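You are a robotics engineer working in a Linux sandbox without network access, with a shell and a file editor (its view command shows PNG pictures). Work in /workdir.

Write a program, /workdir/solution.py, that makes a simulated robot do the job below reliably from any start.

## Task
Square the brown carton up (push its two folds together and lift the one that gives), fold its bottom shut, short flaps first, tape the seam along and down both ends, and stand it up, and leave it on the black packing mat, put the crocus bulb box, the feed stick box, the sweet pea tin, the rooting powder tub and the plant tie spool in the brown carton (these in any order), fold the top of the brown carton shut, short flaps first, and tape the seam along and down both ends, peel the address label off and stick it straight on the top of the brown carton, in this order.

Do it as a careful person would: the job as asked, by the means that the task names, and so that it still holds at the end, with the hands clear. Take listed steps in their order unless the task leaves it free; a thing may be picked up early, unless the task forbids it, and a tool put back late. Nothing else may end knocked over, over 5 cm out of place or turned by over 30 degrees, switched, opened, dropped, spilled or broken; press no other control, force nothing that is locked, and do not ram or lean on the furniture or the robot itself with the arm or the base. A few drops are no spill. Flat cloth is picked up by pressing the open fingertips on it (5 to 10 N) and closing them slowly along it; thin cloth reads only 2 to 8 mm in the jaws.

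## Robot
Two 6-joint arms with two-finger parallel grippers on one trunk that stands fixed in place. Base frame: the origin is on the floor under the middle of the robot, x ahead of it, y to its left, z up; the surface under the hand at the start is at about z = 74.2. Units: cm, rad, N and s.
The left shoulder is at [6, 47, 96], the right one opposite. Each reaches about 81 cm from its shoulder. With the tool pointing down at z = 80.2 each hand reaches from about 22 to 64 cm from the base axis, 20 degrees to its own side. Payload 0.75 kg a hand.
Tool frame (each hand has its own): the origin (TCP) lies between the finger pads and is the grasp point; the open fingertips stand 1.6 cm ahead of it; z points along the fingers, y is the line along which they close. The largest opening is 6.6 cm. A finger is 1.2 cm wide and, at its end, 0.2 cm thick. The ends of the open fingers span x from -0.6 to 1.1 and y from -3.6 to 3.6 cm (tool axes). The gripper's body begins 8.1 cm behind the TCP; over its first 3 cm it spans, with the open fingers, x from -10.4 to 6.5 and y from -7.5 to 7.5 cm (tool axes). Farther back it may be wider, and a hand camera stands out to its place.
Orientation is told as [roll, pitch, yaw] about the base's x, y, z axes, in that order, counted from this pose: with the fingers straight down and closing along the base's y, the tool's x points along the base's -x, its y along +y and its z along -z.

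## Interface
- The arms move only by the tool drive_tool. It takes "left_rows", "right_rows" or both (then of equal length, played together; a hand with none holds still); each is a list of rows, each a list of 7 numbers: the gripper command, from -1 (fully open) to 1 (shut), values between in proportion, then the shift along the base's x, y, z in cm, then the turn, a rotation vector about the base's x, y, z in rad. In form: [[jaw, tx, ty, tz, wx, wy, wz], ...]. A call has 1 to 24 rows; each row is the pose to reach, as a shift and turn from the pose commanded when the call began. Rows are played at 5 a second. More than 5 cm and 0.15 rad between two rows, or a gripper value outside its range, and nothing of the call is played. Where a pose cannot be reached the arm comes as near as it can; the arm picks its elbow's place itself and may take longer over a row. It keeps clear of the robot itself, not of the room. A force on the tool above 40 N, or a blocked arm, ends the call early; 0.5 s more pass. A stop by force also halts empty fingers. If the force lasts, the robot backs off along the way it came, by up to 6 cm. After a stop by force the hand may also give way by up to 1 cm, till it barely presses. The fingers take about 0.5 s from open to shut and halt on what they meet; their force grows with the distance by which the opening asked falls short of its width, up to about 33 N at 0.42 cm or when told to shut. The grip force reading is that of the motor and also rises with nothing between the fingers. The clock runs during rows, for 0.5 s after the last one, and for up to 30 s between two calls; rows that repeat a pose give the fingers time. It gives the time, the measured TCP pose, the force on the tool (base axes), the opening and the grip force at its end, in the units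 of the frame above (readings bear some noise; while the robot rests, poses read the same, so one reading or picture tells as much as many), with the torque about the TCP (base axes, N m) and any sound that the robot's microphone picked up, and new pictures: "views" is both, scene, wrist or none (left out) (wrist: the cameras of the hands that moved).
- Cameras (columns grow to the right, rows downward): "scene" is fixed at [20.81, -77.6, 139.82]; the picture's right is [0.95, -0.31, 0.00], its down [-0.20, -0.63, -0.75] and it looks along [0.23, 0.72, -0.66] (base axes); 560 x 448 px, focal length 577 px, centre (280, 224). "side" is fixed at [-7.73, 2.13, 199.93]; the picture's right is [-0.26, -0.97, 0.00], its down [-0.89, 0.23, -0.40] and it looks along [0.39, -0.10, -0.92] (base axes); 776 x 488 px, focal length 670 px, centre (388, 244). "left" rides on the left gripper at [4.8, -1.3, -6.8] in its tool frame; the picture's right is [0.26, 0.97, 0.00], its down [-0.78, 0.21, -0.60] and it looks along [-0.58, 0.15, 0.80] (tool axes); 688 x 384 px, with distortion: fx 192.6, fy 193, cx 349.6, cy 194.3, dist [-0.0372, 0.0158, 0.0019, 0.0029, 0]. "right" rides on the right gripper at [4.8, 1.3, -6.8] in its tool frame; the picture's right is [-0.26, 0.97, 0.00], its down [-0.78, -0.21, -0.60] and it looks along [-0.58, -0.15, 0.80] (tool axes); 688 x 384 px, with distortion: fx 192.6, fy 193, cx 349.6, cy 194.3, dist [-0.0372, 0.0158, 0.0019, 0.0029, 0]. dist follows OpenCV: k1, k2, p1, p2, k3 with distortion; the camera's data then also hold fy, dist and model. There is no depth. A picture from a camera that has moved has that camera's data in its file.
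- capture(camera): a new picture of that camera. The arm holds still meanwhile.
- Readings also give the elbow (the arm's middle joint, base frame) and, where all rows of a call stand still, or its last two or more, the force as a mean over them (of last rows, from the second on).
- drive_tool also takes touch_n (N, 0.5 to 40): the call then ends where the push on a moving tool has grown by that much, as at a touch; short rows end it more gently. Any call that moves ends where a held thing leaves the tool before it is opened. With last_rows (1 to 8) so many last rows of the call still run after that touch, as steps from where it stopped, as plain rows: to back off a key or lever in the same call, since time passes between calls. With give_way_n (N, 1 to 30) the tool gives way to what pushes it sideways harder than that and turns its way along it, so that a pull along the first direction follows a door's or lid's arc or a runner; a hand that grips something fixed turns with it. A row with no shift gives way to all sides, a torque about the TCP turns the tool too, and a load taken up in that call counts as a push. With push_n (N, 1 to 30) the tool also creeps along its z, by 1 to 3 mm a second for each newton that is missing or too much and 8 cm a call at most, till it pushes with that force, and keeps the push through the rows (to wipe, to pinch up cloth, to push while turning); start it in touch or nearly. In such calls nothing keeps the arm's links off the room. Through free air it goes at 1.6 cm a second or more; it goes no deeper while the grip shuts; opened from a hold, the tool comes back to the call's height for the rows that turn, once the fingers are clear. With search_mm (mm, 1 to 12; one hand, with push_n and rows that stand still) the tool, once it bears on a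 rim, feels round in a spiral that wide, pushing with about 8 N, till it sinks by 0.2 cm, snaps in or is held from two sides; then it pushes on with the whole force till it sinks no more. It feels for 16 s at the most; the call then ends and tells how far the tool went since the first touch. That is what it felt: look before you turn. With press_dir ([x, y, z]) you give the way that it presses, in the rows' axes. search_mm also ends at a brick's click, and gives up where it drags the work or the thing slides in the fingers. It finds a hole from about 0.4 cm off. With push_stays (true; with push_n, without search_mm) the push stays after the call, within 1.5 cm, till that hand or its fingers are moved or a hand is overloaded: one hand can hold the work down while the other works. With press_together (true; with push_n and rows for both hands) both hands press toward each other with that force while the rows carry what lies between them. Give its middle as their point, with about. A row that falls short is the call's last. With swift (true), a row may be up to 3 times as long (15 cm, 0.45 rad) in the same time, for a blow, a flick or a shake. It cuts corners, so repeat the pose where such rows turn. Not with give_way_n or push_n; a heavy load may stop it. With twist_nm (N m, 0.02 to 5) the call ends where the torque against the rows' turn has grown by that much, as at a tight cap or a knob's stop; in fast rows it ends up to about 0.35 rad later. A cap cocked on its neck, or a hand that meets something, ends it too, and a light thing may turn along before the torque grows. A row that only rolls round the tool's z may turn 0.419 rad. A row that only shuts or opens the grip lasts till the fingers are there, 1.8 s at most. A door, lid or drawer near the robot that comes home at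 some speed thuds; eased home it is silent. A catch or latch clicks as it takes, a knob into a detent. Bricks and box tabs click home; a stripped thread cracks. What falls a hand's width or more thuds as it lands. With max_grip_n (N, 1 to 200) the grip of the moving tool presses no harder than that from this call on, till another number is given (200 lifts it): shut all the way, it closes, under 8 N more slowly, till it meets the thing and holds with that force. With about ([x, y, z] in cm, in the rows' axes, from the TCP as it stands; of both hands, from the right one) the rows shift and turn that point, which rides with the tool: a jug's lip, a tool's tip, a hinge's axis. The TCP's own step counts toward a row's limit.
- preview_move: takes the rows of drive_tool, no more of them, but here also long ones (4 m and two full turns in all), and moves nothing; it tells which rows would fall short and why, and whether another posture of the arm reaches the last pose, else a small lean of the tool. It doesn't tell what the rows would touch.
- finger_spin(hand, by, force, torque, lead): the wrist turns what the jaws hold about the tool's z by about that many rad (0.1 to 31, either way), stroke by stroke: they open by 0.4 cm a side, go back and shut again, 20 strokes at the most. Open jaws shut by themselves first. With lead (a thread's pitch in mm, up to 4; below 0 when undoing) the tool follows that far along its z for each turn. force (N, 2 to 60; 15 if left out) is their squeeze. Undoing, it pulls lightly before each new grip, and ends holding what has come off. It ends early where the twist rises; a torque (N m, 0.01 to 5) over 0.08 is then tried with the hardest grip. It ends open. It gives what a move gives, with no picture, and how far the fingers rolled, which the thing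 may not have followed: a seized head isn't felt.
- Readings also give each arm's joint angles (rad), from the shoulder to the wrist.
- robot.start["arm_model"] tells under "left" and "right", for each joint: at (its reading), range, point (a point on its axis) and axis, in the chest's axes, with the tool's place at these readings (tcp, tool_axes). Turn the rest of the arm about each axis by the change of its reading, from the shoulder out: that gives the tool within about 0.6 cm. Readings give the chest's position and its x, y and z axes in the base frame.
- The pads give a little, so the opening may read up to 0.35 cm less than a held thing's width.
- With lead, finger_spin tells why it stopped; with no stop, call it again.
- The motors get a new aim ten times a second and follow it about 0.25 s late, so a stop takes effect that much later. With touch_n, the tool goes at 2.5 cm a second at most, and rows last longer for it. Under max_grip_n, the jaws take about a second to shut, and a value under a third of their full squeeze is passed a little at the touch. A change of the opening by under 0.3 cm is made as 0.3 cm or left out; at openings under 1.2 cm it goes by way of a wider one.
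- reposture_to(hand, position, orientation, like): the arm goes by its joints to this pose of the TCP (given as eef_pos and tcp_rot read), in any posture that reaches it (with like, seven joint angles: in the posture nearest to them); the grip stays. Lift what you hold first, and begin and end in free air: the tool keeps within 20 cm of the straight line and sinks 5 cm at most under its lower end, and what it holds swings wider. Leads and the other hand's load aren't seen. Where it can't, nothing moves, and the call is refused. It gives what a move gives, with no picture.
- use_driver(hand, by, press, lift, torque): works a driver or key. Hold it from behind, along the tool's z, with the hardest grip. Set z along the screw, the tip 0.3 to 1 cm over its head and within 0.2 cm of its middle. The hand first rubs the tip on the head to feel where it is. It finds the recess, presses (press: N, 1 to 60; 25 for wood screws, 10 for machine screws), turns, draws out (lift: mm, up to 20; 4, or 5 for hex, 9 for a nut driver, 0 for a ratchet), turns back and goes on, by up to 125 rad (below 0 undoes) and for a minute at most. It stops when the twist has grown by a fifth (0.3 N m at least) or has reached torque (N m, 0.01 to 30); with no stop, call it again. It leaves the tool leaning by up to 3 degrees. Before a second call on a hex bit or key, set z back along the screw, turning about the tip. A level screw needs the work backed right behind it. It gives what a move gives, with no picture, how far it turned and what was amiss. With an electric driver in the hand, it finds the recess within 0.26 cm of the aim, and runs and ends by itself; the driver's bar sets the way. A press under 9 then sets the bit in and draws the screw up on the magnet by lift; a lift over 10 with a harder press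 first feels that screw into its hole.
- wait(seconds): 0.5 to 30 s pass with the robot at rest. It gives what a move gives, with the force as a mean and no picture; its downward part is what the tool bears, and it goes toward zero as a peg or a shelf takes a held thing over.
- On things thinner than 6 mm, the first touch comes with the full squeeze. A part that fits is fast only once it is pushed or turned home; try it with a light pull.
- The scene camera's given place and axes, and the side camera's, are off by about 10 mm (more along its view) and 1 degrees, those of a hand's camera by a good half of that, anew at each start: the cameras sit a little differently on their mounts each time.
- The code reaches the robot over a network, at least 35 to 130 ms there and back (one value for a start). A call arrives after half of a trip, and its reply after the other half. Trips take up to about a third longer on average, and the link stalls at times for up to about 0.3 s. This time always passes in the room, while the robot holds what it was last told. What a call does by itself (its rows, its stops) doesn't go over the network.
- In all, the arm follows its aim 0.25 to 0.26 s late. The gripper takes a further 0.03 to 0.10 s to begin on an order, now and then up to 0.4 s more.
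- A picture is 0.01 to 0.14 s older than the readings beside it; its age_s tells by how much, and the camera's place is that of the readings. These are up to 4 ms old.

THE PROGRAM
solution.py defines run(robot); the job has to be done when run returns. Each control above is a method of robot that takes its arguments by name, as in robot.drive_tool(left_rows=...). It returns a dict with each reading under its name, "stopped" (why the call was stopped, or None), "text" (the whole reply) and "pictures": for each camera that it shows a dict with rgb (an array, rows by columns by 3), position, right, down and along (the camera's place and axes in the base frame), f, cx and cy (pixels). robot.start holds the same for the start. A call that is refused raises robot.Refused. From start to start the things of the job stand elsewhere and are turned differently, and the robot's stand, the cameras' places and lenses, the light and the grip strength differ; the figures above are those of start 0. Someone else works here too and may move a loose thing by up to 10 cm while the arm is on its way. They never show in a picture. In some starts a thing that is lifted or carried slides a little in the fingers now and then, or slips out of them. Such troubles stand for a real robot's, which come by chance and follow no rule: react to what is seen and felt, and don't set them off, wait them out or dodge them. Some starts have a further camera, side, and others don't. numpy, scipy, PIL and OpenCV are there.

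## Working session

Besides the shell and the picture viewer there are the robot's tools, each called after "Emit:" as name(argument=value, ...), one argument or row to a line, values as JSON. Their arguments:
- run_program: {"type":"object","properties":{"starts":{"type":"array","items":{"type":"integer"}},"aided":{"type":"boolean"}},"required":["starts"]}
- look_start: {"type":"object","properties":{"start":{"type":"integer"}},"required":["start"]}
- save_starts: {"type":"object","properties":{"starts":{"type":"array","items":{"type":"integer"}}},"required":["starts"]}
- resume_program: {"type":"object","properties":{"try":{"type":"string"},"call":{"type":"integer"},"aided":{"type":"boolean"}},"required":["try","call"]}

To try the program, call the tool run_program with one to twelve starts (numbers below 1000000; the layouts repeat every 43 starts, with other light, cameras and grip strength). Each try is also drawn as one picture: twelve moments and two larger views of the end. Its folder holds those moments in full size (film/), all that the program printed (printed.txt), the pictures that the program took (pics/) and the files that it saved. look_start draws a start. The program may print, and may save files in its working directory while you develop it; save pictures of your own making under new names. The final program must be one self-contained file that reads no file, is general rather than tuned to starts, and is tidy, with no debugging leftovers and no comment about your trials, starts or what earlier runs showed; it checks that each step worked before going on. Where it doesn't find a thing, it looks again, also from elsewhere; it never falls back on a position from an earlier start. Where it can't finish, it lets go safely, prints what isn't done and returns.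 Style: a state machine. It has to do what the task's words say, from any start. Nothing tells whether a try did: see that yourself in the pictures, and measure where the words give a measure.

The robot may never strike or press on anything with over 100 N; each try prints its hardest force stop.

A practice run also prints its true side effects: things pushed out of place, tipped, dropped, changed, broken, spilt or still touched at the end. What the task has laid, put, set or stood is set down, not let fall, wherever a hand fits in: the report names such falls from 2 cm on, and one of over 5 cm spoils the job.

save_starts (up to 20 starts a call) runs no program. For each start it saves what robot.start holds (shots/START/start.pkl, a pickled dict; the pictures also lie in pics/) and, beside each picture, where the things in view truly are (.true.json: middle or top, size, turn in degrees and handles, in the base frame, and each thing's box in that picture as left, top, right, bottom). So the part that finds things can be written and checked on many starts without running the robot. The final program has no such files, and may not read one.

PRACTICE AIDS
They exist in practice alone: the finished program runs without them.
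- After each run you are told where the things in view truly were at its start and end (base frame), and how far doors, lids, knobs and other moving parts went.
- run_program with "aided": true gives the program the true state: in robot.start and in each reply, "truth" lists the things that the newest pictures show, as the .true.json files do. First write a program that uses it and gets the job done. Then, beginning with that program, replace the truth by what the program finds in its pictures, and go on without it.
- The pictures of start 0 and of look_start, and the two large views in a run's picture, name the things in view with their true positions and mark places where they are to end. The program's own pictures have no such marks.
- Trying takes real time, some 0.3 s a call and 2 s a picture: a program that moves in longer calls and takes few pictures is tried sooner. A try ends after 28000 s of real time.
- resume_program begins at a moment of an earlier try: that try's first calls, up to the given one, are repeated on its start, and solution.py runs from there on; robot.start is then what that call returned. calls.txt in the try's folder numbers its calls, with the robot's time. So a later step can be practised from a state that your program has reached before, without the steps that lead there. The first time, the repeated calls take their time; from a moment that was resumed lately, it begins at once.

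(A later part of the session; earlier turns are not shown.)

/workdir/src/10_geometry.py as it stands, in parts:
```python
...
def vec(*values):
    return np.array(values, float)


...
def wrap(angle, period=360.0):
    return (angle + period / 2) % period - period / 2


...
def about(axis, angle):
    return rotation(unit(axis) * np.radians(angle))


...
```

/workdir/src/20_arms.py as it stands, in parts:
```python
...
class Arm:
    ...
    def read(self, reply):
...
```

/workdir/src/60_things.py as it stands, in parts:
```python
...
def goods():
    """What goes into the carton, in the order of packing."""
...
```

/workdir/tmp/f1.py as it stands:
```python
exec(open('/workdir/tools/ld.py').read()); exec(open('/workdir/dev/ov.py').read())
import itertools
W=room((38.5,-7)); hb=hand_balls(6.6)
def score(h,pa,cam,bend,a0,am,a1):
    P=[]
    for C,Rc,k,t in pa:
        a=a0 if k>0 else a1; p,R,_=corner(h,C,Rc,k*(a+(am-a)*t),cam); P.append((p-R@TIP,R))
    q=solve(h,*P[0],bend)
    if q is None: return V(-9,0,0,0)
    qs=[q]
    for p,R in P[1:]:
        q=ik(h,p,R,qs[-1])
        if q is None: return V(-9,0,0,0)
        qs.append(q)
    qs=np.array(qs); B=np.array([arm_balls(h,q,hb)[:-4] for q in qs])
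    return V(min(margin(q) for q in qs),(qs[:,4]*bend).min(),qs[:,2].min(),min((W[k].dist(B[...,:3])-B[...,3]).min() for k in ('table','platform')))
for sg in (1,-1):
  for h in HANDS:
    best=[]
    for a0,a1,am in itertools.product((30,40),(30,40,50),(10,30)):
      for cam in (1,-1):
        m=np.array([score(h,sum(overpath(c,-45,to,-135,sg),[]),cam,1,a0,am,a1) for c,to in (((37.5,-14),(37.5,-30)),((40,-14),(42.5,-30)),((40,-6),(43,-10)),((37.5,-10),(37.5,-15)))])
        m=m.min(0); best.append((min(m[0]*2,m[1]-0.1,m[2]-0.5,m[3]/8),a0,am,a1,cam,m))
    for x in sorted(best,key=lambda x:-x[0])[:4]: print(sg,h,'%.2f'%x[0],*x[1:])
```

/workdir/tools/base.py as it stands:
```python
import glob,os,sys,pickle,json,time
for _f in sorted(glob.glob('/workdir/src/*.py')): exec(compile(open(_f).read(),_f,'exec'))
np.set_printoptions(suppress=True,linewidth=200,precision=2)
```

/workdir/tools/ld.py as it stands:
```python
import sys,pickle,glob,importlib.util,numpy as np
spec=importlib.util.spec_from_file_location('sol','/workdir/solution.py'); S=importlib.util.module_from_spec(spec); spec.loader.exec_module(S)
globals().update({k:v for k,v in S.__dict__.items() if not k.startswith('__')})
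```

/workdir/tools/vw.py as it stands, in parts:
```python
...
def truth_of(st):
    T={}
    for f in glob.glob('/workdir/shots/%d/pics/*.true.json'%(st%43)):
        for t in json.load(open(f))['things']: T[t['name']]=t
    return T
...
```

```bash
cd /workdir; cat cal/d2.py | head -120; cat cal/f1.py
```

```text
exec(open('/workdir/tools/vw.py').read())
data=[]
for st in (21,31,37,39,3,22):
    e,_=load_survey('/workdir/runs/080_start%d'%st); prev={}
    for h,q,P,R,n in pickle.load(open('/workdir/cal/t%d.pkl'%st,'rb')):
        data.append((st,h,q,P,R,n,e.mounts[h],prev.get(h,q))); prev[h]=q
def torques(h,q):
    p,F,ax,pt=chain(h,q); w=pt[3]
    def tq(c,k): t=(np.cross(c-pt,-Z)*ax).sum(1); t[k:]=0; return t
    return np.array([1.5,1.0,1.0,0.05])@np.array([tq(pt[2],2),tq(w,3),tq(w+10*F[:,2],6),tq(w+10*F[:,0],6)])/30
def cols(d,terms,off):
    st,h,q,P,R,n,m,pq=d; q=q+off; p,F,ax,pt=chain(h,q); J=jacobian(h,q,m[0]); c=p+F@m[0]; o={}; tg=torques(h,q)
    for j in range(6):
        o[st,h,'dq',j]=J[:,j]
        if 'flex' in terms and j: o[0,'b','flex',j]=J[:,j]*tg[j]
        if 'sflex' in terms and j: o[st,h,'flex',j]=J[:,j]*tg[j]
        if 'dir' in terms: o[0,'b','dir',j]=J[:,j]*np.sign(q[j]-off[j]-pq[j])
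        if 'sgn' in terms and j>2: o[0,'b','sgn',j]=J[:,j]*np.tanh(tg[j]/0.02)
    for j in range(3):
        a=np.eye(3)[j]; o[st,h,'mt',j]=np.r_[F[:,j],0,0,0]; o[st,h,'mr',j]=np.r_[0,0,0,F[:,j]]
        if 'base' in terms: o[st,h,'bt',j]=np.r_[a,0,0,0]; o[st,h,'br',j]=np.r_[np.cross(a,c-SHOULDER[h]),a]
        if 'g' in terms and j<2: o[st,'g','bt',j]=np.r_[a,0,0,0]
    if 'g' in terms: o[st,'g','br',2]=np.r_[np.cross(Z,c-[45,10,74]),Z]
    if 's' in terms: o[st,'g','br',3]=np.r_[c-[45,10,74],0,0,0]
    return o,np.r_[P-c,rotvec_of(R@(F@m[1]).T)]+J@off
for terms in ([],['s'],['g','s'],['flex','s'],['sflex','s'],['dir','s'],['sgn','s'],['flex','dir','sgn','s'],['base','s'],['flex','dir','sgn','g','s']):
  val={}
  for it in range(2):
    C=[cols(d,terms,np.array([val.get((d[0],d[1],'dq',j),0) for j in range(6)])) for d in data if d[5]>60]; names=sorted({n for c,_ in C for n in c}); w=np.array([1,1,1,25,25,25.])
    A=np.vstack([np.array([c.get(n,np.zeros(6)) for n in names]).T*w[:,None] for c,_ in C]); y=np.concatenate([y*w for _,y in C])
    pri=np.array([{'mt':0.6,'mr':0.008,'bt':0.5,'br':0.01}.get(n[2],0.05) for n in names])
    x=np.linalg.solve(A.T@A/0.1**2+np.diag(1/pri**2),A.T@y/0.1**2); r=(y-A@x).reshape(-1,6)/w; val=dict(zip(names,x))
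  print(terms,'rms mm',10*r[:,:3].std(0),'deg',np.degrees(r[:,3:].std(0)))
  for g in ('flex','dir','sgn'):
      if g in terms: print('     ',g,np.degrees([v for n,v in val.items() if n[0]==0 and n[2]==g]))
  if 'g' in terms: print('      g',np.array([v for n,v in val.items() if n[1]=='g' and n[2]=='bt']))
exec(open('/workdir/tools/vw.py').read())
GUN={21:(42.9,-35.8,5),31:(47.9,-35.8,5),37:(44.8,-44.8,3),39:(42.9,-40.8,5),3:(41.6,-34.8,4),22:(49.6,-52.5,-5)}
for st in map(int,sys.argv[1:]):
    vs=calibrated(st); T=truth_of(st); g=GUN[st]; c=T['brown carton']; vs=[vs[k] for k in (0,1,2,3,8,9,12,13,16,17)]
    tr={n:(*t['centre'][:2],t['yaw']) for n,t in T.items() if 'yaw' in t and 'centre' in t}
    tr['tape gun']=(*(vec(g[0],g[1],0)+about(Z,g[2])@vec(14.15,-5.05,0))[:2],g[2]); tr['carton']=(*(vec(*c['centre'])+about(Z,c['yaw'])@vec(7.5,0,0))[:2],c['yaw']+90)
    tr['mat']=(*T['black packing mat']['top'][:2],0); l=tr['address label']; tr['label']=(l[0],l[1],l[2]+90); o=[]; t0=time.time()
    for th in goods()+[tape_gun(),flat_carton(),packing_mat(),address_label()]:
        t=vec(*tr[th.name]); p,q=th.refine(vs,t+[.5,-.5,2],(1,1,5)); d=p-t
        o.append('%s %.2f %.2f %.1f q%.1f'%(th.name[:4],d[0],d[1],wrap(d[2],180) if th.period else 0,q))
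    print(st,' | '.join(o),'%.0fs'%(time.time()-t0))
```

```bash
cd /workdir; cat dev/sq.py dev/fl.py dev/gun.py
```

```text
EL,ER=V(0.6,0,1.6),V(0,-3.3,1.6)
def lean(Rc,sign,deg,x): return Rc@frame([0,sign*np.sin(rad(deg)),-np.cos(rad(deg))],x)
def pop(b):
    L,R=b.L,b.R
    b.snap('side')
    t=b.T('brown carton'); a=rad(t['yaw']+90); Rc=Rz(a); c=V(*t['centre'][:2],74.2)
    u=Rc@Y; v=Rc@X
    RL=lean(Rc,-1,18,-Y); RR=lean(Rc,1,14,-X)
    tipL=c+u*11.6; tipR=c-u*27.0
    b.play({L:L.line([(tipL+4*Z,RL)],jaw=-0.6,off=EL),R:R.line([(tipR+4*Z,RR)],jaw=-1,off=ER)})
    b.play({L:L.line([(tipL+1.2*Z,RL)],1,off=EL),R:R.line([(tipR+1.0*Z,RR)],1,off=ER)}); b.settle([L,R])
    b.feel(L,-Z,2,EL); b.feel(R,-Z,2,ER); z0=L.at(EL)[2]-0.37,R.at(ER)[2]-0.05
    b.go(L,V(*tipL[:2],z0[0]+0.39),off=EL,fix=2,tol=0.08)
    b.go(R,V(*tipR[:2],z0[1]+0.87),off=ER,fix=2,tol=0.08)
    gap=lambda:(L.at(EL)-R.at(ER))@u
    while gap()>37.5: b.rel(R,0.4*u,off=ER,step=0.2)
    A=L.at(EL); C=R.at(ER)
    def squeeze(d,lift):
        eL=A-L.at(EL); eR=C+lift*Z-R.at(ER)
        eL=eL-u*(eL@u); eR=eR-u*(eR@u); eL[2]=0
        return b.both(-d*1.3*u+0.6*eL,d*0.7*u+0.6*eR,0.5,free=False)
    b.both(-0.3*u,0.7*u,0.2,free=False)
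    b.rel(R,2.5*Z+0.1*u,step=0.5,free=False)
    for i in range(20):
        ok=squeeze(0.2,2.5)
        if not ok or b.wall()>4 or norm(L.F)>35 or norm(R.F)>35: break
    return Rc,A,z0
def erect(b,Rc,z0):
    L,R=b.L,b.R; u=Rc@Y
    A=L.at(EL); B=A-22*u; B[2]=z0[1]+0.35
    def arc(t,r=15): return B+r*(-u*np.cos(rad(t))+Z*np.sin(rad(t)))
    def say(t): print(b.n,t,b.wall(),R.at(ER)-arc(t),R.F)
    b.play({L:L.line([(A-0.8*u-0.2*Z,None)],0.4,off=EL),R:R.line([(arc(25)+0.8*u,None)],0.6,off=ER)},free=False)
    b.play({L:L.line([(A-0.2*u,None)],0.4,off=EL),R:R.line([(arc(t)+0.3*u,None) for t in range(30,71,5)],2,off=ER)},free=False); say(70)
    ts=np.linspace(70,92,9)[1:]
    b.play({L:L.line([(A-0.2*u,lean(Rc,-1,38,-Y))],off=EL,rstep=0.05),R:R.line([(arc(t)-0.3*Z*(t-70)/22,lean(Rc,1,14-8*(t-70)/22,-X)) for t in ts]+[(arc(92)-1.3*Z,None)],2,off=ER)},free=False); say(92)
    b.play({L:L.line([(A+4*u+4*Z,None),(A+18*u+18*Z,None)],off=EL)})
    b.play({R:R.line([(arc(t)-dz*Z,None) for t,dz in ((100,1.3),(110,1.1),(120,0.9),(132,0.8))],1,off=ER)},free=False); say(132)
    b.wait(6)
    b.play({R:R.line([(arc(t)-dz*Z,None) for t,dz in ((120,0.2),(110,0),(100,-0.3))]+[(arc(90)-u+3*Z,None),(arc(90)-12*u+8*Z,None)],2,off=ER)}); say(90)
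def flip(b):
    L,R=b.L,b.R
    b.snap('side')
    w=V(*b.T('brown carton back wall')['centre']); Rc=Rz(rad(b.T('brown carton')['yaw']+90))
    R1=Rc@frame(X,-Y); g=w+Rc@V(-5.4,0,0)
    b.go(R,V(24,-25,100),R1,off=O,jaw=-0.8)
    b.go(R,g+Rc@V(-10.5,0,2.2),off=O,say=1); b.snap('right'); b.play({R:R.line([(g+Rc@V(-4,0,2.0),None),(g-2*Rc@X,None),(g,None)],2)}); b.settle([R])
    b.go(R,jaw=1,hold=2,free=False,say=1); b.snap('right')
    R2=frame(-Z,-X)
    b.play({R:R.line([(g+V(0,0,6),None),(V(34,-8,101),Rc@Ry(rad(35))@frame(X,-Y)),(V(39,-15,101),R2),(V(39,-15,94),R2)],2.5)}); b.snap('scene','side'); b.show()
    b.go(R,V(39,-15,92.8),off=O,fix=1); b.show(); b.go(R,V(39,-15,92.2),off=O,free=False,say=1); b.show()
    b.go(R,jaw=0,hold=2,free=False); b.rel(R,12*Z); b.snap('scene','side','right'); b.show()
import os; DRY=os.getcwd().endswith('/tmp')
def cframe(b,yaw):
    b.snap('side','scene') if False else b.snap('side')
    ws={n:b.T('brown carton %s wall'%n) for n in ('left','right','back')}; ws['front']=b.T('brown carton')
    if ws['left'] and ws['right'] and ws['left']['centre'][2]>77: l,r=V(*ws['left']['centre']),V(*ws['right']['centre']); c=(l+r)/2; e=unit((l-r)*[1,1,0])
    elif ws['back'] and ws['front'] and ws['back']['centre'][2]>77: c=(V(*ws['back']['centre'])+ws['front']['centre'])/2; e=Rz(rad(ws['front']['yaw']))@X
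    else: print('no truth'); return b.mem['c']
    e=e*np.sign(e@Rz(rad(yaw))@X)
    return c+5*Z,e,np.cross(Z,e)
def leaning(out,deg,x): return frame(-Z*np.cos(rad(deg))-out*np.sin(rad(deg)),x)
def onflap(h,out,t,r,Rt,deep=0):
    m=out*np.cos(rad(t))+Z*np.sin(rad(t))
    return h+r*(-out*np.sin(rad(t))+Z*np.cos(rad(t)))+(0.6*abs(Rt[:,0]@m)+0.18-deep)*m
def azim(d): return V(np.cos(rad(d)),np.sin(rad(d)),0)
def fold(b,a,h,out,xdir,swing=O,lean=42,short=True,hold=3,dbg=False,shut=2.1,t0=0):
    al=rad(24); face=-out*np.cos(al)+Z*np.sin(al); Rv=rotv(np.cross(Z,swing))@frame(-Z,xdir); N=7 if short else 13
    def Rt(l): return rotv(np.cross(out,Z)*rad(l))@Rv
    off=V(0,-np.sign(Rv[:,1]@out)*3.5,1.6)
    def P(i,u): return h-out*i+Z*u
    def edge(t,f,up=0): return P(7.5*np.sin(rad(t)),7.5*np.cos(rad(t))+up)-2.5*face,None,-N*f*(Z+0.2*out)
    def run(wps,tag):
        b.play({a:a.line(wps,1.0,off=off)},free=False)
        if dbg: b.snap('side'); b.show(tag); print(a.at(off)-a.want(off),a.felt())
    travel(b,{a:(edge(t0-5,0,3)[0],Rt(lean),off,-1)})
    b.go(a,edge(t0,0,1)[0],off=off,fix=1)
    run([edge(t0,0),edge(t0+2,0.5)],0); run([edge(12,1)],12); run([edge(20,1),edge(30,0.8)],30)
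    run([edge(t,0.6) for t in (40,50,60)],60)
    run([(P(5.4,1.5),Rt(lean*0.7),-N*0.7*Z),(P(5.4,0.7),Rt(10 if short else 25)),(P(5.4,0.1),Rt(0 if short else 20))],90)
    if short:
        b.play({a:a.line([(P(4.2,-3.0),rotv(np.cross(Z,xdir)*rad(10))@Rv)],1.5,off=off)},free=False); b.jaws({a:jaw_for(shut)})
        if dbg: b.snap('side'); b.show('squeezed')
    b.wait(hold)
    if short: b.jaws({a:jaw_for(5.5)}); b.rel(a,12*Z,F=O)
    else: b.play({a:a.line([(P(3.5,3.5),None,O),(P(3,7),Rt(30)),(P(6,11),Rt(30))],2,off=off)})
def press_both(b,c,e,n,at=-5,lean=40,N=18):
    L=b.L; Rt=leaning(-e,lean,Z); p=c+at*e+0.55*Z
    travel(b,{L:(p+8*Z,Rt,TIP,-1)},skip=('carton',))
    b.go(L,p+5*Z,step=1.5,free=False); b.go(L,p,F=-N*Z,step=1,free=False,say=1); print(L.felt())
def needlean(h,p,toward,least=0,far=57.8):
    for l in range(least,61,2):
        if norm(p+21.6*(Z*np.cos(rad(l))+toward*np.sin(rad(l)))-SH[h])<far: break
    return l
def gapof(b,paths):
    B=[np.array([arm_balls(a.h,v[3],hand_balls(3.3*(1-v[0]))) for v in a.plan(r)]) for a,r in paths.items()]; k=min(map(len,B)); B=[x[:k] for x in B]
    D=np.linalg.norm(B[0][:,:,None,:3]-B[1][:,None,:,:3],axis=-1)-B[0][:,:,None,3]-B[1][:,None,:,3]
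    if DRY: print([(round(d.min(),1),*map(int,np.unravel_index(d.argmin(),d.shape))) for d in D])
    return D.min((1,2))
SPIN=-20
def close_long(b,c,e,n,t0=-45,dbg=True):
    L,R=b.L,b.R; out={L:n,R:-n}; jaw={L:1,R:-1}
    d=0.64*n-0.77*e; Rt={L:leaning(d,50,-0.77*n-0.64*e)@Rz(rad(SPIN)),R:leaning(-n,24,-n)}
    def W(a,t,f=0,up=0,back=0):
        o=out[a]; m=o*np.cos(rad(t))+Z*np.sin(rad(t)); k=np.clip((t-40)/45,0,1)
        p=c+0.35*Z+7.7*o+(5.3-0.8*k)*(Z*np.cos(rad(t))-o*np.sin(rad(t)))+0.5*m+up*Z+back*o+e*(-2.2*k if a is L else 1.2*k)
        return p-Rt[a]@TIP,Rt[a],-f*m
    def both(steps,tag,**kw):
        paths={a:[(jaw[a],*W(a,*x)) for x in steps] for a in (L,R)}; print('gap',gapof(b,paths).min())
        b.play(paths,**kw)
        if dbg: b.snap('side'); b.show(tag); print([(a.at()-a.want(),a.felt()) for a in (L,R)])
    travel(b,{a:(*W(a,t0,0,4,3)[:2],O,jaw[a]) for a in (R,L)}); b.settle([L,R])
    both([(t0,0,2,2),(t0,0,0.5,1)]+[(t,2) for t in np.arange(t0,41,8)],40,free=False)
    both([(t,f) for t,f in zip(np.linspace(46,90,8),np.linspace(4,12,8))]+[(90,12)]*2,90,free=False)
    b.play({R:R.line([(R.want()+2.5*e,None)],1.5,off=TIP),L:[(1,*W(L,*x)) for x in [(88,8),(86,4),(80,0),(70,0,0.5),(60,0,1,1),(50,0,2,2)]]},free=(L,))
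    Rp=leaning(-e,48,-Z); p=c-5*e+0.55*Z
    b.play({L:L.line([(p+6.5*Z+2*n,Rp)],jaw=-1,off=TIP)}); b.go(L,p+2.5*Z+n,step=1.5,F=-2*Z,free=False); b.go(L,p,F=-16*Z,step=1,free=False,say=1)
    b.play({R:R.line([(R.want(),None,O),(R.want()+5*Z-3*n,None)],off=TIP)}); b.snap('side'); b.show('held')
def gunR(th,travel=-X):
    gx=-np.sin(rad(th))*travel-np.cos(rad(th))*Z; gy=np.sin(rad(th))*Z-np.cos(rad(th))*travel
    return np.column_stack([gx,gy,np.cross(gx,gy)])
G2T=np.diag([1.0,-1.0,-1.0])
def gstate(b):
    t=b.T('red tape gun'); return t and (t['centre'],t['yaw'],t['tilt'],t['handles'])
def rollup(roller,Rg,R1,s0):
    w=logR(R1@Rg.T); path=[]
    for s in np.linspace(s0,1,17):
        Rk=rotv(w*s)@Rg; gz=Rk[:,2]
        path.append((V(*roller[:2],74.1+1.2*np.sqrt(1-gz[2]**2)),Rk@G2T))
    return path
def takegun(b,e,gxg=-18.6):
    R=b.R; t=b.T('red tape gun') or dict(centre=[42.9,-35.8],yaw=5)
    Rg=Rz(rad(t['yaw'])); roller=V(*t['centre'][:2],76.9)+Rg@V(14.15,-5.05,0)
    g=roller+Rg@V(gxg,3.36,-0.9); Rt=Rg@Rx(rad(9))@G2T
    travel(b,{R:(g+24*Z,R0,O,-0.3)}); reposture(b,R,g+20*Z,Rt,-1)
    b.go(R,g+8*Z,Rt,off=O); b.go(R,g+3*Z,off=O,fix=1); b.go(R,g,off=O,step=1,fix=1,say=1)
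    b.jaws({R:1},2)
    off=G2T.T@(Rg.T@(roller-R.p)); foot=off+V(0,0,2.9); b.mem['off']=off; b.mem['gun']=(roller,Rg)
    R1=gunR(10,-e); path=rollup(roller,Rg,R1,0.12)
    R.load=(0.002,V(8.6,-0.6,-0.9))
    b.play({R:R.line(path,off=foot)},free=False)
    R.load=(0.005,V(8.6,-0.6,-0.9))
    b.go(R,V(*roller[:2],80),R1@G2T,off=foot,say=1)
    R.held=np.array([[18.6,3.36,-.9,3.2],[15,1,-.9,3.5],[8.1,-2.3,-.9,6.2],[-4.9,0,-.9,2.5],[-9,0,-.9,2]]); R.point=off
    return off
def look(b,a,target,frm,up=Z,jaw=-1):
    d=unit(np.array(target)-frm); R=frame(d,up); R=R@Ry(rad(17))
    b.go(a,frm-R@V(4.8,-1.3 if a.h=='left' else 1.3,-6.8),R,off=O,jaw=jaw)
def putgun(b,e):
    R=b.R; off=b.mem['off']; roller,Rg=b.mem['gun']; foot=off+V(0,0,2.9); R1=gunR(10,-e)
    travel(b,{R:(V(*roller[:2],82),R1@G2T,foot,None)})
    path=rollup(roller,Rg,R1,0.0)[::-1]
    b.go(R,path[0][0]+1.2*Z,off=foot,step=1.5,fix=1)
    R.load=(0.002,R.load[1]); R.held=np.zeros((0,4)); R.point=TIP
    b.play({R:R.line(path[:-2],off=foot)},free=False)
    R.load=(0,O); g=roller+Rg@V(-18.6,3.36,-0.9); Rt=Rg@Rx(rad(9))@G2T
    b.go(R,g,Rt,off=O,step=1,free=False,say=1); b.jaws({R:-0.3},2); b.snap('scene'); print(gstate(b))
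    b.go(R,g+20*Z,off=O)
```

```bash
cd /workdir; cat dev/tp.py dev/e43.py dev/e45.py dev/ov.py
```

```text
def gunner(b):
    L,R=b.L,b.R; c,e,n=b.mem['c']; off=b.mem['off']
    def W(s,z,th,fe=0,fz=0): return c+s*e+z*Z,gunR(th,-e)@G2T,fe*e+fz*Z
    def run(wps,*cams,step=1.0,free=False):
        b.play({R:R.line(wps,step,0.08,off=off)},free=free); b.snap(*cams); d=R.at(off)-c
        g=gstate(b); tr=''
        if g:
            v=V(*g[3][0])-g[0]; th=np.degrees(np.arctan2(-v@e,v[2]))-10.2; p=g[0]+gunR(th,-e)@V(14.15,-5.05,0)-c; tr=V(p@e,p@n,p[2],th)
        t=b.T('brown carton inside'); k=t and V(*t['top'])-c
        print(b.n,'s,n,z',V(d@e,d@n,d[2]),'true',tr,'F',R.F,'w',R.width,'carton',t and (V(k@e,k@n),t['yaw']))
    return W,run
def main(b):
    L,R=b.L,b.R
    c,e,n=upright(b,-45); c=c+V(-0.8,0.7,0); e,n=azim(-45),azim(45)
    b.world['carton']=Box(c-1.5*Z,(23,16,18.3),np.column_stack([e,n,Z]))
    close_long(b,c,e,n,dbg=False)
    travel(b,{R:(V(38,-36,104),R0,O,-1)}); print(c,upright(b,-45)); b.mem['c']=c,e,n
    b.world['carton']=Box(c-4.8*Z,(23,16,11.2),np.column_stack([e,n,Z]))
    off=takegun(b,e); W,run=gunner(b)
    travel(b,{R:(*W(15.5,-4.5,-10)[:2],off,None)}); b.settle([R],off); run([(None,None)],'scene',free=True)
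    run([W(13.3,-4.5,-10),W(13.1,-4.5,-10,-3)],'scene')
    run([W(13.1,1.5,-10,-3),W(12.3,2.6,-10,-3,2),W(10,2.4,-10,-1,0),W(9,2.0,-10,0,-6),W(3,2.0,-5,0,-6)],'scene')
    b.go(L,F=O,free=False); b.rel(L,3*Z-e); b.show()
    Rt=leaning(azim(80),45,-Z); p=c+1*e+4*n+0.55*Z
    travel(b,{L:(p+azim(80)*10+10*Z,Rt,TIP,1)},skip=('carton',))
    run([W(-3,1.9,10,0,-6),W(-9,1.8,45,0,-6)],'scene'); b.show()
    b.go(L,p+1.5*Z); b.go(L,p,F=-12*Z,free=False)
    run([W(-11.35,1.8,52,0,-4),W(-12.6,1.3,55,0,-2),W(-12.8,0,55,2,0),W(-12.55,-1,55,3,0)],'scene')
    run([W(-12.55,-4.8,55,3,0)],'scene')
    for th in (40,32,24): run([W(-12.55-max(0,(36-th)*0.05),-4.8,th,3,0)],'scene')
    run([W(-14,-4.8,24),W(-17,-2,24),W(-17,6,24)],'scene','side',free=True); b.show()
    b.go(L,F=O,free=False); b.rel(L,6*Z+6*n); travel(b,{L:(V(35,25,104),R0,O,-1)})
    putgun(b,e)
    travel(b,{L:(c-20*e+8*Z,leaning(-e,25,e),O,-1)}); b.snap('left','scene','side')
def main(b):
    L,R=b.L,b.R
    c,e,n=b.mem['c']; W,run=gunner(b)
    b.go(L,F=-16*Z,free=False)
    run([W(-11.35,1.8,55,0,-4),W(-12.8,1.3,58,0,-2),W(-13.2,0,60,0,0),W(-12.8,-0.6,60,0,0),W(-11.5,-0.6,60,4,0),W(-11.5,-4,60,4,0)],'scene')
    for z,th in ((-4.4,55),(-4.8,50),(-5.2,45),(-5.6,40),(-6,36)): run([W(-11.5,z,th,4,0)],'scene')
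    run([W(-14.5,-6,36),W(-17,-6,30)],'scene','side',free=True); b.show()
    run([W(-17,6,24)],'scene',free=True)
    b.go(L,F=O,free=False); b.rel(L,6*Z+6*n)
    travel(b,{R:(*W(-5,12,10)[:2],b.mem['off'],None)}); b.snap('side')
    travel(b,{R:(V(50,-35,92),gunR(10,-e)@G2T,b.mem['off'],None)})
    travel(b,{L:(c-19*e+2*Z,leaning(-e,35,-e),O,-1)}); b.snap('left')
def corner(h,C,Rc,al,cam,f=0,out=0):
    s=SG[h]; e,n,u=Rc.T; k=s*(11.35*e-7.85*n); d=-s*unit(e-n); al=rad(al)
    return C+k+d*(3.3-out-0.6*abs(np.sin(al))),frame(d*np.cos(al)-u*np.sin(al),u*cam),-f*unit(k)
def overpath(c,psi,to,land,sg,d=7.0):
    C0=V(c[0],c[1],92.1-d); C1=V(to[0],to[1],74.2+d); M=V(min(to[0],c[0],38)-1,(c[1]+to[1])/2,94.5); R0_=Rz(rad(psi)); ax=unit(R0_@V(1,-1,0))
    turn=rad(land-(psi-90))
    up=[(C0+(M-C0)*[t*t,t*t,t],R0_,1,t) for t in np.linspace(0,1,9)]
    roll=[(M,rotv(ax*f*sg)@R0_,np.cos(f),1) for f in np.linspace(0,np.pi,31)[1:]]
    down=[(C1+(M-C1)*[t*t,t*t,t],Rz(turn*(1-t))@roll[-1][1],-1,t) for t in np.linspace(1,0,13)[1:]]
    return up,roll,down
def turnover(b,c,e,to,N=10,dbg=True):
    L,R=b.L,b.R; psi=np.degrees(np.arctan2(e[1],e[0])); up,roll,down=overpath(c,psi,to,-135,1); pitch={L:(30,10,35),R:(30,10,40)}
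    def W(a,C,Rc,k,t,f=N,out=0,dz=0):
        a0,am,a1=pitch[a]; al=a0 if k>0 else a1
        return corner(a.h,C+dz*Z,Rc,k*(al+(am-al)*t),1,f,out)
    def both(fn,**kw):
        ok=b.play({a:[(a.jaw,p-Rt@TIP,Rt,F) for p,Rt,F in fn(a)] for a in (L,R)},**{'free':False,**kw})
        if dbg: b.snap('scene'); t=b.T('brown carton'); print(b.n,t and (t['centre'],t['yaw'],t['tilt']),'gap %.2f'%norm(L.at()-R.at()),L.F,R.F)
        return ok
    travel(b,{a:(*W(a,*up[0],0,6)[:2],TIP,-1) for a in (L,R)}); b.settle([L,R])
    both(lambda a:[W(a,*up[0],0,o) for o in (4,2,1.2,0.6,0.2)]+[W(a,*up[0],f) for f in (2,5,8,N,N)])
    both(lambda a:[W(a,*x) for x in up[1:]]); both(lambda a:[W(a,*x) for x in roll[:15]]); both(lambda a:[W(a,*x) for x in roll[15:]])
    both(lambda a:[W(a,*x) for x in down[:-1]]+[W(a,*down[-1],dz=z) for z in (0.5,0,-0.4,-0.8,-0.8)])
    both(lambda a:[W(a,*down[-1],f,o,z) for f,o,z in ((5,0,-0.4),(0,0,0),(0,1,0),(0,3,0),(0,5,1),(0,7,4),(0,8,8),(0,8,12),(0,8,16))],free=True)
def upright(b,yaw):
    b.snap('side'); t=b.T('brown carton inside')
    if not t or t["top"][2]>80 or abs(t["yaw"])==90: 
        t=b.T('brown carton')
        if not t or t['centre'][2]<77: print('no truth'); return V(38,-10,84.6),azim(yaw),azim(yaw+90)
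        e=azim(t['yaw']); c=V(*t['centre'][:2],84.6)-7.67*np.cross(Z,e); e=e*np.sign(e@azim(yaw)); return c,e,np.cross(Z,e)
    e=azim(t['yaw']); e=e*np.sign(e@azim(yaw)); return V(*t['top'][:2],84.6),e,np.cross(Z,e)
def splay(b,c,e,n,to=75):
    L,R=b.L,b.R; out={L:n,R:-n}
    def W(a,t,f=0,up=0):
        o=out[a]; m=o*np.cos(rad(t))-Z*np.sin(rad(t))
        return c+7.5*o+5.5*(o*np.sin(rad(t))+Z*np.cos(rad(t)))-0.6*m+up*Z,leaning(o,40,o),f*m
    travel(b,{a:(*W(a,-25,0,6)[:2],TIP,1) for a in (L,R)}); b.settle([L,R])
    b.play({a:a.line([W(a,-25),W(a,-10,1)]+[W(a,t,2) for t in np.linspace(0,to,9)],1.5,off=TIP) for a in (L,R)},free=False)
    b.snap('side','scene'); b.show('pressed')
    b.play({a:a.line([W(a,to-20,0,1),W(a,20,0,3),W(a,20,0,9)],2,off=TIP) for a in (L,R)})
    b.snap('side','scene'); b.show('free'); b.wait(10); b.snap('side'); b.show('later')
def gather(b,c,e,n,tos=(7.3,6.3,5.3)):
    L,R=b.L,b.R; out={L:n,R:-n}
    def W(a,r,z,f=0): o=out[a]; return c+(r+0.6)*o+z*Z,leaning(o,25,o),-f*o
    travel(b,{a:(*W(a,15,9)[:2],TIP,1) for a in (L,R)})
    b.play({a:a.line([W(a,14,4.5),W(a,11,4.5)],2,off=TIP) for a in (L,R)})
    for r in tos:
        b.play({a:a.line([W(a,r+1,4.8,2),W(a,r,5,2)],1.2,off=TIP) for a in (L,R)},free=False); b.wait(2); b.snap('side'); b.show('pushed')
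        b.play({a:a.line([W(a,11,5)],2,off=TIP) for a in (L,R)}); b.snap('side'); b.show('free')
    b.play({a:a.line([W(a,13,14)],2,off=TIP) for a in (L,R)})
def swing(b,c,e,to,psi):
    R=b.R; p0=np.degrees(np.arctan2(e[1],e[0]))
    def W(t,z=0):
        ee=azim(p0+(psi-p0)*t); n=np.cross(Z,ee)
        return c+(V(*to,c[2])-c)*t-11.2*ee+z*Z,leaning(-n,12,n)
    travel(b,{R:(*W(0,10),TIP,-0.5)}); b.go(R,W(0,-0.3)[0],fix=1); b.jaws({R:1},2)
    b.play({R:R.line([W(t,-0.2) for t in np.linspace(0,1,13)],2,off=TIP)},free=False)
    b.jaws({R:-0.3}); b.rel(R,11*Z)
```

```bash
cd /workdir; cat dev/lb.py dev/e47.py dev/e48.py dev/e49.py; grep -n "def feel" -A28 dev/bot3.py; grep -n "def room" -A14 dev/plan.py
```

```text
def shift(b,c,e,to,psi,N=8):
    L,R=b.L,b.R; p0=np.degrees(np.arctan2(e[1],e[0])); lean={L:28,R:28}
    def W(a,t,f=N,out=0,up=0):
        ee=azim(p0+(psi-p0)*t); o=np.cross(Z,ee)*(1 if a is L else -1)
        Rt=leaning(unit(o-ee),34,o) if a is L else leaning(o,26,o)
        return c+(V(*to,c[2])-c)*t+o*(8.4+out)-4*ee+(up-2.5)*Z,Rt,-f*o
    def both(steps,**kw): b.play({a:[(a.jaw,p-Rt@TIP,Rt,F) for p,Rt,F in (W(a,*x) for x in steps)] for a in (L,R)},**kw)
    if R.gq[4]<0:
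        p,Rt,_=W(R,0,0,8,16); reposture(b,R,p,Rt,1)
    travel(b,{a:(*W(a,0,0,3,4)[:2],TIP,1 if a is L else -1) for a in (R,L)})
    both([(0,0,2.5,1),(0,0,1.5),(0,0,0.7),(0,2),(0,N),(0,N)]+[(t,) for t in np.linspace(0,1,16)[1:]]+[(1,),(1,2),(1,0,1),(1,0,3,1),(1,0,5,5)],free=False)
    b.snap('side'); b.show('shifted')
def flat(az,pitch): d=azim(az); return leaning(-d,90-pitch,np.cross(Z,d))
def main(b):
    L,R=b.L,b.R
    c,e,n=upright(b,-45); print(c,e)
    b.world['carton']=Box(c-4.8*Z,(23,16,11.2),np.column_stack([e,n,Z]))
    shift(b,c,e,(38,3),15)
    c,e,n=b.mem['c']=upright(b,15); print(c,e)
    b.world['carton']=Box(c-4.8*Z,(23,16,11.2),np.column_stack([e,n,Z]))
    p=V(55.8,-17,81.5); Rt=flat(0,22)
    travel(b,{L:(V(40,22,100),R0,O,-1),R:(V(42,-25,100),R0,O,-1)})
    reposture(b,R,V(46,-22,95),Rt,-1)
    travel(b,{R:(p+V(-3,0,1),Rt,TIP,jaw_for(3))}); b.settle([R]); b.snap('right')
    travel(b,{L:(V(50,-2,95),leaning(Y,35,Y),O,-1)}); b.snap('left','scene')
    b.go(R,p+V(2,0,-0.3),step=1,fix=2,say=1); b.snap('right','left','scene')
def main(b):
    L,R=b.L,b.R
    def see(tag):
        b.snap('right','left','scene'); t=b.T('address label'); print(b.n,tag,R.at(),R.F,R.width,t and (t['centre'],t['yaw'],t['tilt'],t['foot_top_z']))
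    b.rel(R,V(0.4,0,0.1),step=1,fix=1)
    b.jaws({R:1},2); see('shut')
    b.rel(R,V(-1,0,1),step=0.5,free=False); see('1')
    b.rel(R,V(-2,0,2),step=0.5,free=False); see('3')
    b.rel(R,V(-3,0,3),step=1,free=False); see('6')
    b.rel(R,V(-4,0,3),step=1,free=False); see('10')
def main(b):
    L,R=b.L,b.R
    c,e,n=b.mem['c']; az=np.degrees(np.arctan2(e[1],e[0])); top=c+0.4*Z-2*n
    def see(tag):
        b.snap('right','left','scene'); t=b.T('address label'); k=t and V(*t['centre'])-c; d=R.at()-c; print(b.n,tag,V(d@e,d@n,d[2]),R.width,t and (V(k@e,k@n,k[2]),t['yaw']+90-az,t['tilt'],t['foot_top_z']))
    Rt=flat(az,22); Rl=leaning(azim(100),30,-azim(100))
    travel(b,{L:(top+3*e+8*n+8*Z,Rl,TIP,1)})
    b.rel(R,4*Z); b.go(R,top-1.5*e+8*Z,Rt,fix=1); see('over')
    b.go(R,top-1.5*e+5*Z,step=1); see('5')
    b.go(R,top-2.6*e+3*Z,step=1); see('3')
    b.go(R,top-3.4*e+1.2*Z,step=1); see('1')
    b.go(L,top+3*e+2*Z); b.go(L,top+3*e,F=-8*Z,step=1,free=False); see('pin')
    b.jaws({R:jaw_for(1.3)},2); see('open')
    b.rel(R,-2*e,step=0.5); see('out2')
    b.rel(R,-3*e,step=1); see('out5')
    b.rel(R,-4*e+4*Z)
    b.play({L:L.line([(top+5.2*e,None),(top-5.4*e,None)],1.5,off=TIP)},free=False); b.go(L,top+6*Z+4*n,F=O); see('wiped'); b.snap('side')
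139:    def feel(s,a,d,most,off=TIP,step=0.3,lag=0.25):
140-        d=unit(d)
141-        for i in range(int(most/step+0.5)):
142-            s.rel(a,d*step,off=off,free=False)
143-            if (a.want(off)-a.at(off))@d>lag: return True
144-        return False
93:def room(mat):
94-    m=V(mat[0],mat[1],0)
95-    return dict(table=Box(V(60,0,64.1),(200,300,20.2)),platform=Box(V(0,0,72),(41,120,20)),pole=Box(V(-8,0,120),(10,10,90)),
96-        planter=Box(m+V(18.5,48,124),(26,26,50),round=True),card=Box(m+V(31,14,85),(22,42,24)),printer=Box(m+V(24,-10,78),(16,14,8.5)))
```

View /workdir/start0/pics/000_side.png

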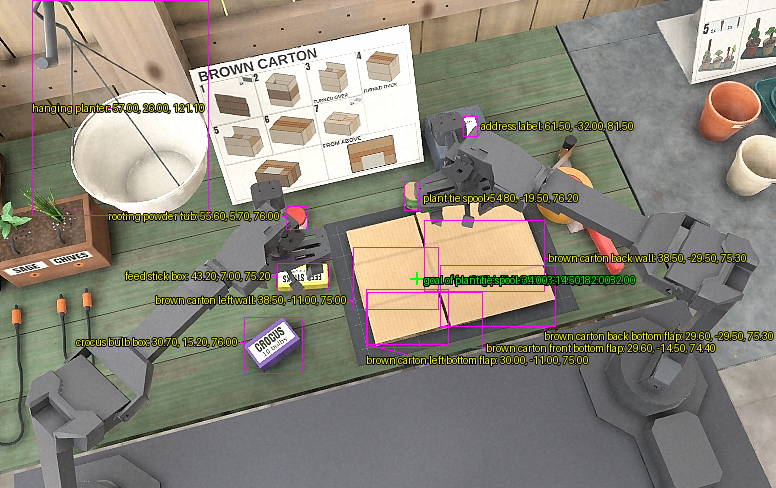

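View /workdir/start0/pics/000_scene.png

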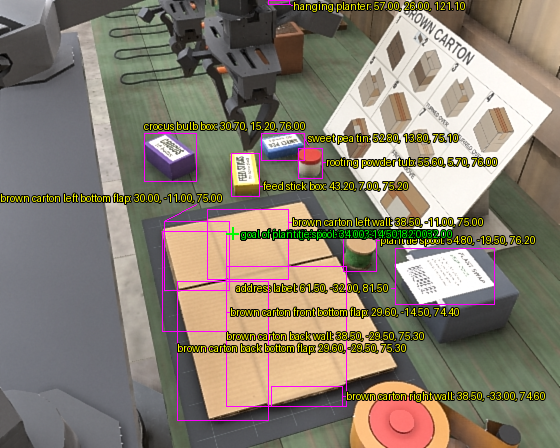

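```bash
cd /workdir; cat > tmp/lay.py <<'E'
exec(open('/workdir/tools/vw.py').read())
for st in range(40):
    T=truth_of(st)
    if not T: continue
    c=T['brown carton']; m=T['black packing mat']['top']; cc=vec(*c['centre'])+about(Z,c['yaw'])@vec(7.5,0,0)
    o='%2d mat %.1f %3.0f | c %.0f %3.0f %3.0f |'%(st,m[0],m[1],cc[0],cc[1],wrap(c['yaw']+90,180))
    for g in goods():
        t=T.get(g.name)
        o+=' %s %.0f %3.0f %3.0f |'%(g.name[:4],*t['centre'][:2],wrap(t['yaw'],180) if g.period else 0) if t else ' ? |'
    l=T['address label']; o+=' lab %.0f %.0f %.0f'%(*l['centre'][:2],wrap(l['yaw']+90,180))
    print(o)
E
python3 tmp/lay.py
```

```text
 0 mat 38.5 -22 | c 38 -22   0 | feed 43   7  80 | croc 31  15 -66 | swee 53  14   3 | root 56   6   0 | plan 55 -20   0 | lab 62 -32 0
 1 mat 43.5 -12 | c 44 -12   0 | feed 45  18 -87 | croc 33  27  -2 | swee 55  19 -78 | root 64  14   0 | plan 47  27   0 | lab 66 -22 0
 2 mat 43.5 -17 | c 38 -18  17 | feed 60  23 -48 | croc 34   7  -8 | swee 46   9  21 | root 61  -3   0 | plan 62 -15   0 | lab 68 -29 11
 3 mat 38.5  -7 | c 33  -7  11 | feed 34  36   9 | croc 35  19 -77 | swee 48  28  17 | root 58   9   0 | plan 56  -9   0 | lab 66 -19 -11
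 4 mat 38.5 -17 | c 34 -22   2 | feed 40  25 -20 | croc 31   9 -67 | swee 43  14   2 | root 55   2   0 | plan 57 -12   0 | lab 58 -28 4
 5 mat 38.5 -12 | c 34 -14  -6 | feed 45  15  50 | croc 30  16 -65 | swee 56  -8  27 | root 55  13   0 | plan 56   2   0 | lab 59 -24 -9
 6 mat 38.5 -22 | c 38 -22   0 | feed 40   8 -87 | croc 27  14 -60 | swee 53   9  77 | root 57   0   0 | plan 48   1   0 | lab 62 -32 0
 7 mat 43.5 -17 | c 44 -16  -6 | feed 45  15  83 | croc 34  21 -70 | swee 32  11 -11 | root 60  17   0 | plan 60 -10   0 | lab 66 -28 1
 8 mat 43.5  -7 | c 44  -7   0 | feed 45  22 -87 | croc 33  24  45 | swee 62   8 -88 | root 61  18   0 | plan 61  27   0 | lab 66 -17 0
 9 mat 43.5  -7 | c 44  -7   0 | feed 46  31 -90 | croc 34  25 -64 | swee 56  26 -70 | root 64  21   0 | plan 64  13   0 | lab 66 -17 0
10 mat 38.5 -17 | c 38 -17   0 | feed 40  21  -7 | croc 31  12 -87 | swee 49   8 -41 | root 39  11   0 | plan 58  10   0 | lab 62 -27 0Traceback (most recent call last):
  File "/workdir/tmp/lay.py", line 5, in <module>
    c=T['brown carton']; m=T['black packing mat']['top']; cc=vec(*c['centre'])+about(Z,c['yaw'])@vec(7.5,0,0)
      ~^^^^^^^^^^^^^^^^
KeyError: 'brown carton'
```

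```bash
cd /workdir; cat dev/wrap.py; cat mk; grep -ln "flip\|R2=" dev/e*.py; grep -n "fold(" dev/e3[0-9].py dev/e4*.py | head -20; ls runs | tail -8; ls runs/080_start21; head -5 runs/080_start21/calls.txt
```

```text
import pickle,base64,traceback,sys,types
_m=types.ModuleType('solmod'); _m.__dict__.update(globals()); sys.modules['solmod']=_m
for _v in list(globals().values()):
    if isinstance(_v,type) and _v.__module__==__name__: _v.__module__='solmod'
def run(robot):
    b=Bot(robot); b.mem={}; b.states={}
    if RESUME:
        n,arms,b.mem=pickle.loads(base64.b64decode(RESUME)); b.n=n
        for h in arms: b.arm[h].__dict__.update(arms[h])
    b.world=b.mem.setdefault('world',{})
    try: main(b)
    except Exception as e: print('Traceback',type(e).__name__,e,[(f.name,f.lineno) for f in traceback.extract_tb(e.__traceback__)][1:])
    b.keep(); pickle.dump(b.states,open('states.pkl','wb'))
#!/usr/bin/env python3
# mk [-r RUN CALL] files...   builds solution.py; with -r the arm state after that call is put in
import sys,pickle,base64,os,py_compile,glob
os.chdir('/workdir'); a=sys.argv[1:]; res='None'
if a[0]=='-r':
    run=glob.glob('runs/%s*'%a[1])[0]; S=pickle.load(open(run+'/states.pkl','rb')); n=int(a[2]); a=a[3:]
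    res=repr(base64.b64encode(S[n]).decode())
src=''.join(open(f).read() for f in ['dev/kin.py','dev/cam.py','dev/bot3.py','dev/plan.py']+a)
src+='\nRESUME=%s\n'%res+open('dev/wrap.py').read()
open('solution.py','w').write(src); py_compile.compile('solution.py',doraise=True)
dev/e19.py
dev/e22.py
dev/e23.py
dev/e24.py
dev/e26.py
dev/e31.py:4:    fold(b,R,c+11.15*e,e,-n); fold(b,R,c-11.15*e,-e,-n)
dev/e31.py:6:    fold(b,R,c+7.7*n+0.35*Z,n,-e,short=False,dbg=True)
dev/e31.py:9:    fold(b,L,c-7.7*n-2*e+0.35*Z,-n,e,swing=-e*rad(35),lean=33,short=False,dbg=True)
dev/e39.py:9:    fold(b,R,c+11.15*e,e,-n,shut=4.6); b.snap('side'); b.show(); fold(b,R,c-11.15*e,-e,-n); b.snap('side'); b.show()
dev/e39.py:10:    fold(b,R,c+7.7*n+0.35*Z,n,-e,short=False,dbg=True,t0=-9)
dev/e39.py:12:    fold(b,L,c-7.7*n-2*e+0.35*Z,-n,azim(-45+10),swing=-e*rad(32),lean=33,short=False,dbg=True,t0=-9)
dev/e40.py:6:    fold(b,R,c+11.15*e,e,-n,shut=4.6,hold=30); c,e,n=loc()
dev/e40.py:7:    fold(b,R,c-11.15*e,-e,-n,hold=0.5); c,e,n=loc()
dev/e40.py:10:    fold(b,R,c+7.7*n+0.35*Z,n,-e,short=False,dbg=True,t0=-4)
dev/e40.py:12:    fold(b,L,c-7.7*n-2*e+0.35*Z,-n,Rz(rad(10))@e,swing=-e*rad(32),lean=33,short=False,dbg=True,t0=-12)
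dev/e42.py:6:    fold(b,L,c-7.7*n-1*e+0.35*Z,-n,-e,swing=-e*rad(35),lean=38,short=False,dbg=True,t0=-12,hold=1)
078_start21
079_start21
080_start21
080_start22
080_start3
080_start31
080_start37
080_start39
calls.txt
film
film.png
pics
printed.txt
solution.py
views.pkl
1 0.8 s reposture_to
2 1.7 s drive_tool
3 2.5 s reposture_to
4 3.4 s drive_tool
5 5.6 s drive_tool
```

```bash
cd /workdir; cat dev/e26.py dev/e24.py | head -60; echo ------; cat dev/e41.py dev/e46.py; echo -----; sed -n 1,12p dev/e40.py; grep -n "turnover(" dev/e*.py; grep -n "swing(\|splay(" dev/e*.py
```

```text
def main(b):
    L,R=b.L,b.R
    Q=Rz(rad(-50)); c,e,n=V(37.5,-11.5,91.8),Q@X,Q@Y; b.mem['c']=(c,e,n)
    g=c-7.7*n+0.35*e; R2=Rz(rad(-48.5))@frame(-Z,-X)
    b.go(R,g+2*Z,R2,off=O,fix=1); b.go(R,g+0.7*Z,off=O,step=0.5,free=False,say=1)
    b.world.update(room((38.5,-7))); b.world['carton']=Box(c-5*Z,(23,16,25.5),Q)
    b.go(R,jaw=0.2,hold=2,free=False); b.go(R,c-7.7*n+4*e+0.7*Z,leaning(e,20,-e),off=O); b.go(R,jaw=1,hold=2,free=False)
    c,e,n=b.mem['c']=cframe(b,-50); print(c,e)
    fold_short(b,L,c-11.15*e,-e)
    pinch(b,L,c+7.7*n-4*e+2.5*Z,leaning(-e,35,e)); release(b,R); b.snap('side'); b.show()
    fold_short(b,R,c+11.15*e,e); b.snap('scene')
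def main(b):
    L,R=b.L,b.R
    Q=Rz(rad(-45)); c,e,n=V(38.5,-11.5,91.8),Q@X,Q@Y
    g=c-7.7*n+0.35*e; R2=Rz(rad(-43.5))@frame(-Z,-X)
    b.go(R,g+2*Z,R2,off=O,fix=1); b.go(R,g+0.7*Z,off=O,step=0.5,free=False,say=1)
    b.go(R,jaw=0,hold=2,free=False); b.rel(R,11*Z); b.world.update(room((38.5,-7))); b.world['carton']=Box(c-5*Z,(23,16,25.5),Q)
    c,e,n=cframe(b,-45); print(c,e)
    b.mem['c']=(c,e,n)
    short_flaps(b,c,e,n)
------
def main(b):
    L,R=b.L,b.R
    def loc():
        c,e,n=b.mem['c']=upright(b,-45); b.show(str(c)); b.world['carton']=Box(c-1.5*Z,(23,16,18.3),np.column_stack([e,n,Z])); return c,e,n
    c,e,n=loc()
    close_long(b,c+V(-0.8,0.7,0),azim(-47),azim(43))
    travel(b,{R:(V(38,-36,104),R0,O,-1)}); c,e,n=loc()
    press_both(b,c,e,n,N=14); b.snap('side','scene','left'); b.show()
def main(b):
    L,R=b.L,b.R
    travel(b,{L:(V(35,25,104),R0,O,-1)})
    p=V(61.5,-17,81.5)
    reposture(b,R,V(45,-32,102),leaning(-X,30,-X),1)
    travel(b,{R:(p+V(-5,-3,7),leaning(unit(V(-1,-0.5,0)),30,-X),O,-1)}); b.snap('right')
    travel(b,{R:(p+V(-11,-3,6),leaning(unit(V(-1,-0.5,0)),55,Z),O,-1)}); b.snap('right')
    travel(b,{R:(p+V(-7,-9,3),leaning(unit(V(-1,-1,0)),60,Z),O,-1)}); b.snap('right','scene','side')
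-----
def main(b):
    L,R=b.L,b.R
    def loc():
        c,e,n=b.mem['c']=upright(b,-45); b.show(str(c)); b.world['carton']=Box(c-1.5*Z,(23,16,18.3),np.column_stack([e,n,Z])); return c,e,n
    c,e,n=loc()
    fold(b,R,c+11.15*e,e,-n,shut=4.6,hold=30); c,e,n=loc()
    fold(b,R,c-11.15*e,-e,-n,hold=0.5); c,e,n=loc()
    h=c+11.15*e; Rv=frame(-Z,-n)
    travel(b,{R:(h-0.7*e+9*Z,Rv,TIP,-1)}); b.go(R,h-1.5*e+2*Z,step=1.5); b.go(R,h-0.7*e-3*Z,step=1.5,free=False); b.jaws({R:jaw_for(2.1)}); b.wait(2); b.jaws({R:jaw_for(5.5)}); b.rel(R,12*Z); c,e,n=loc()
    fold(b,R,c+7.7*n+0.35*Z,n,-e,short=False,dbg=True,t0=-4)
    travel(b,{R:(V(38,-36,104),R0,O,-1)}); c,e,n=loc()
    fold(b,L,c-7.7*n-2*e+0.35*Z,-n,Rz(rad(10))@e,swing=-e*rad(32),lean=33,short=False,dbg=True,t0=-12)
dev/e37.py:3:    turnover(b,c,e,(37.5,-15))
dev/e37.py:6:    splay(b,c,e,n)
dev/e39.py:5:    c,e,n=upright(b,45); swing(b,c,e,(38,-10),135)
```

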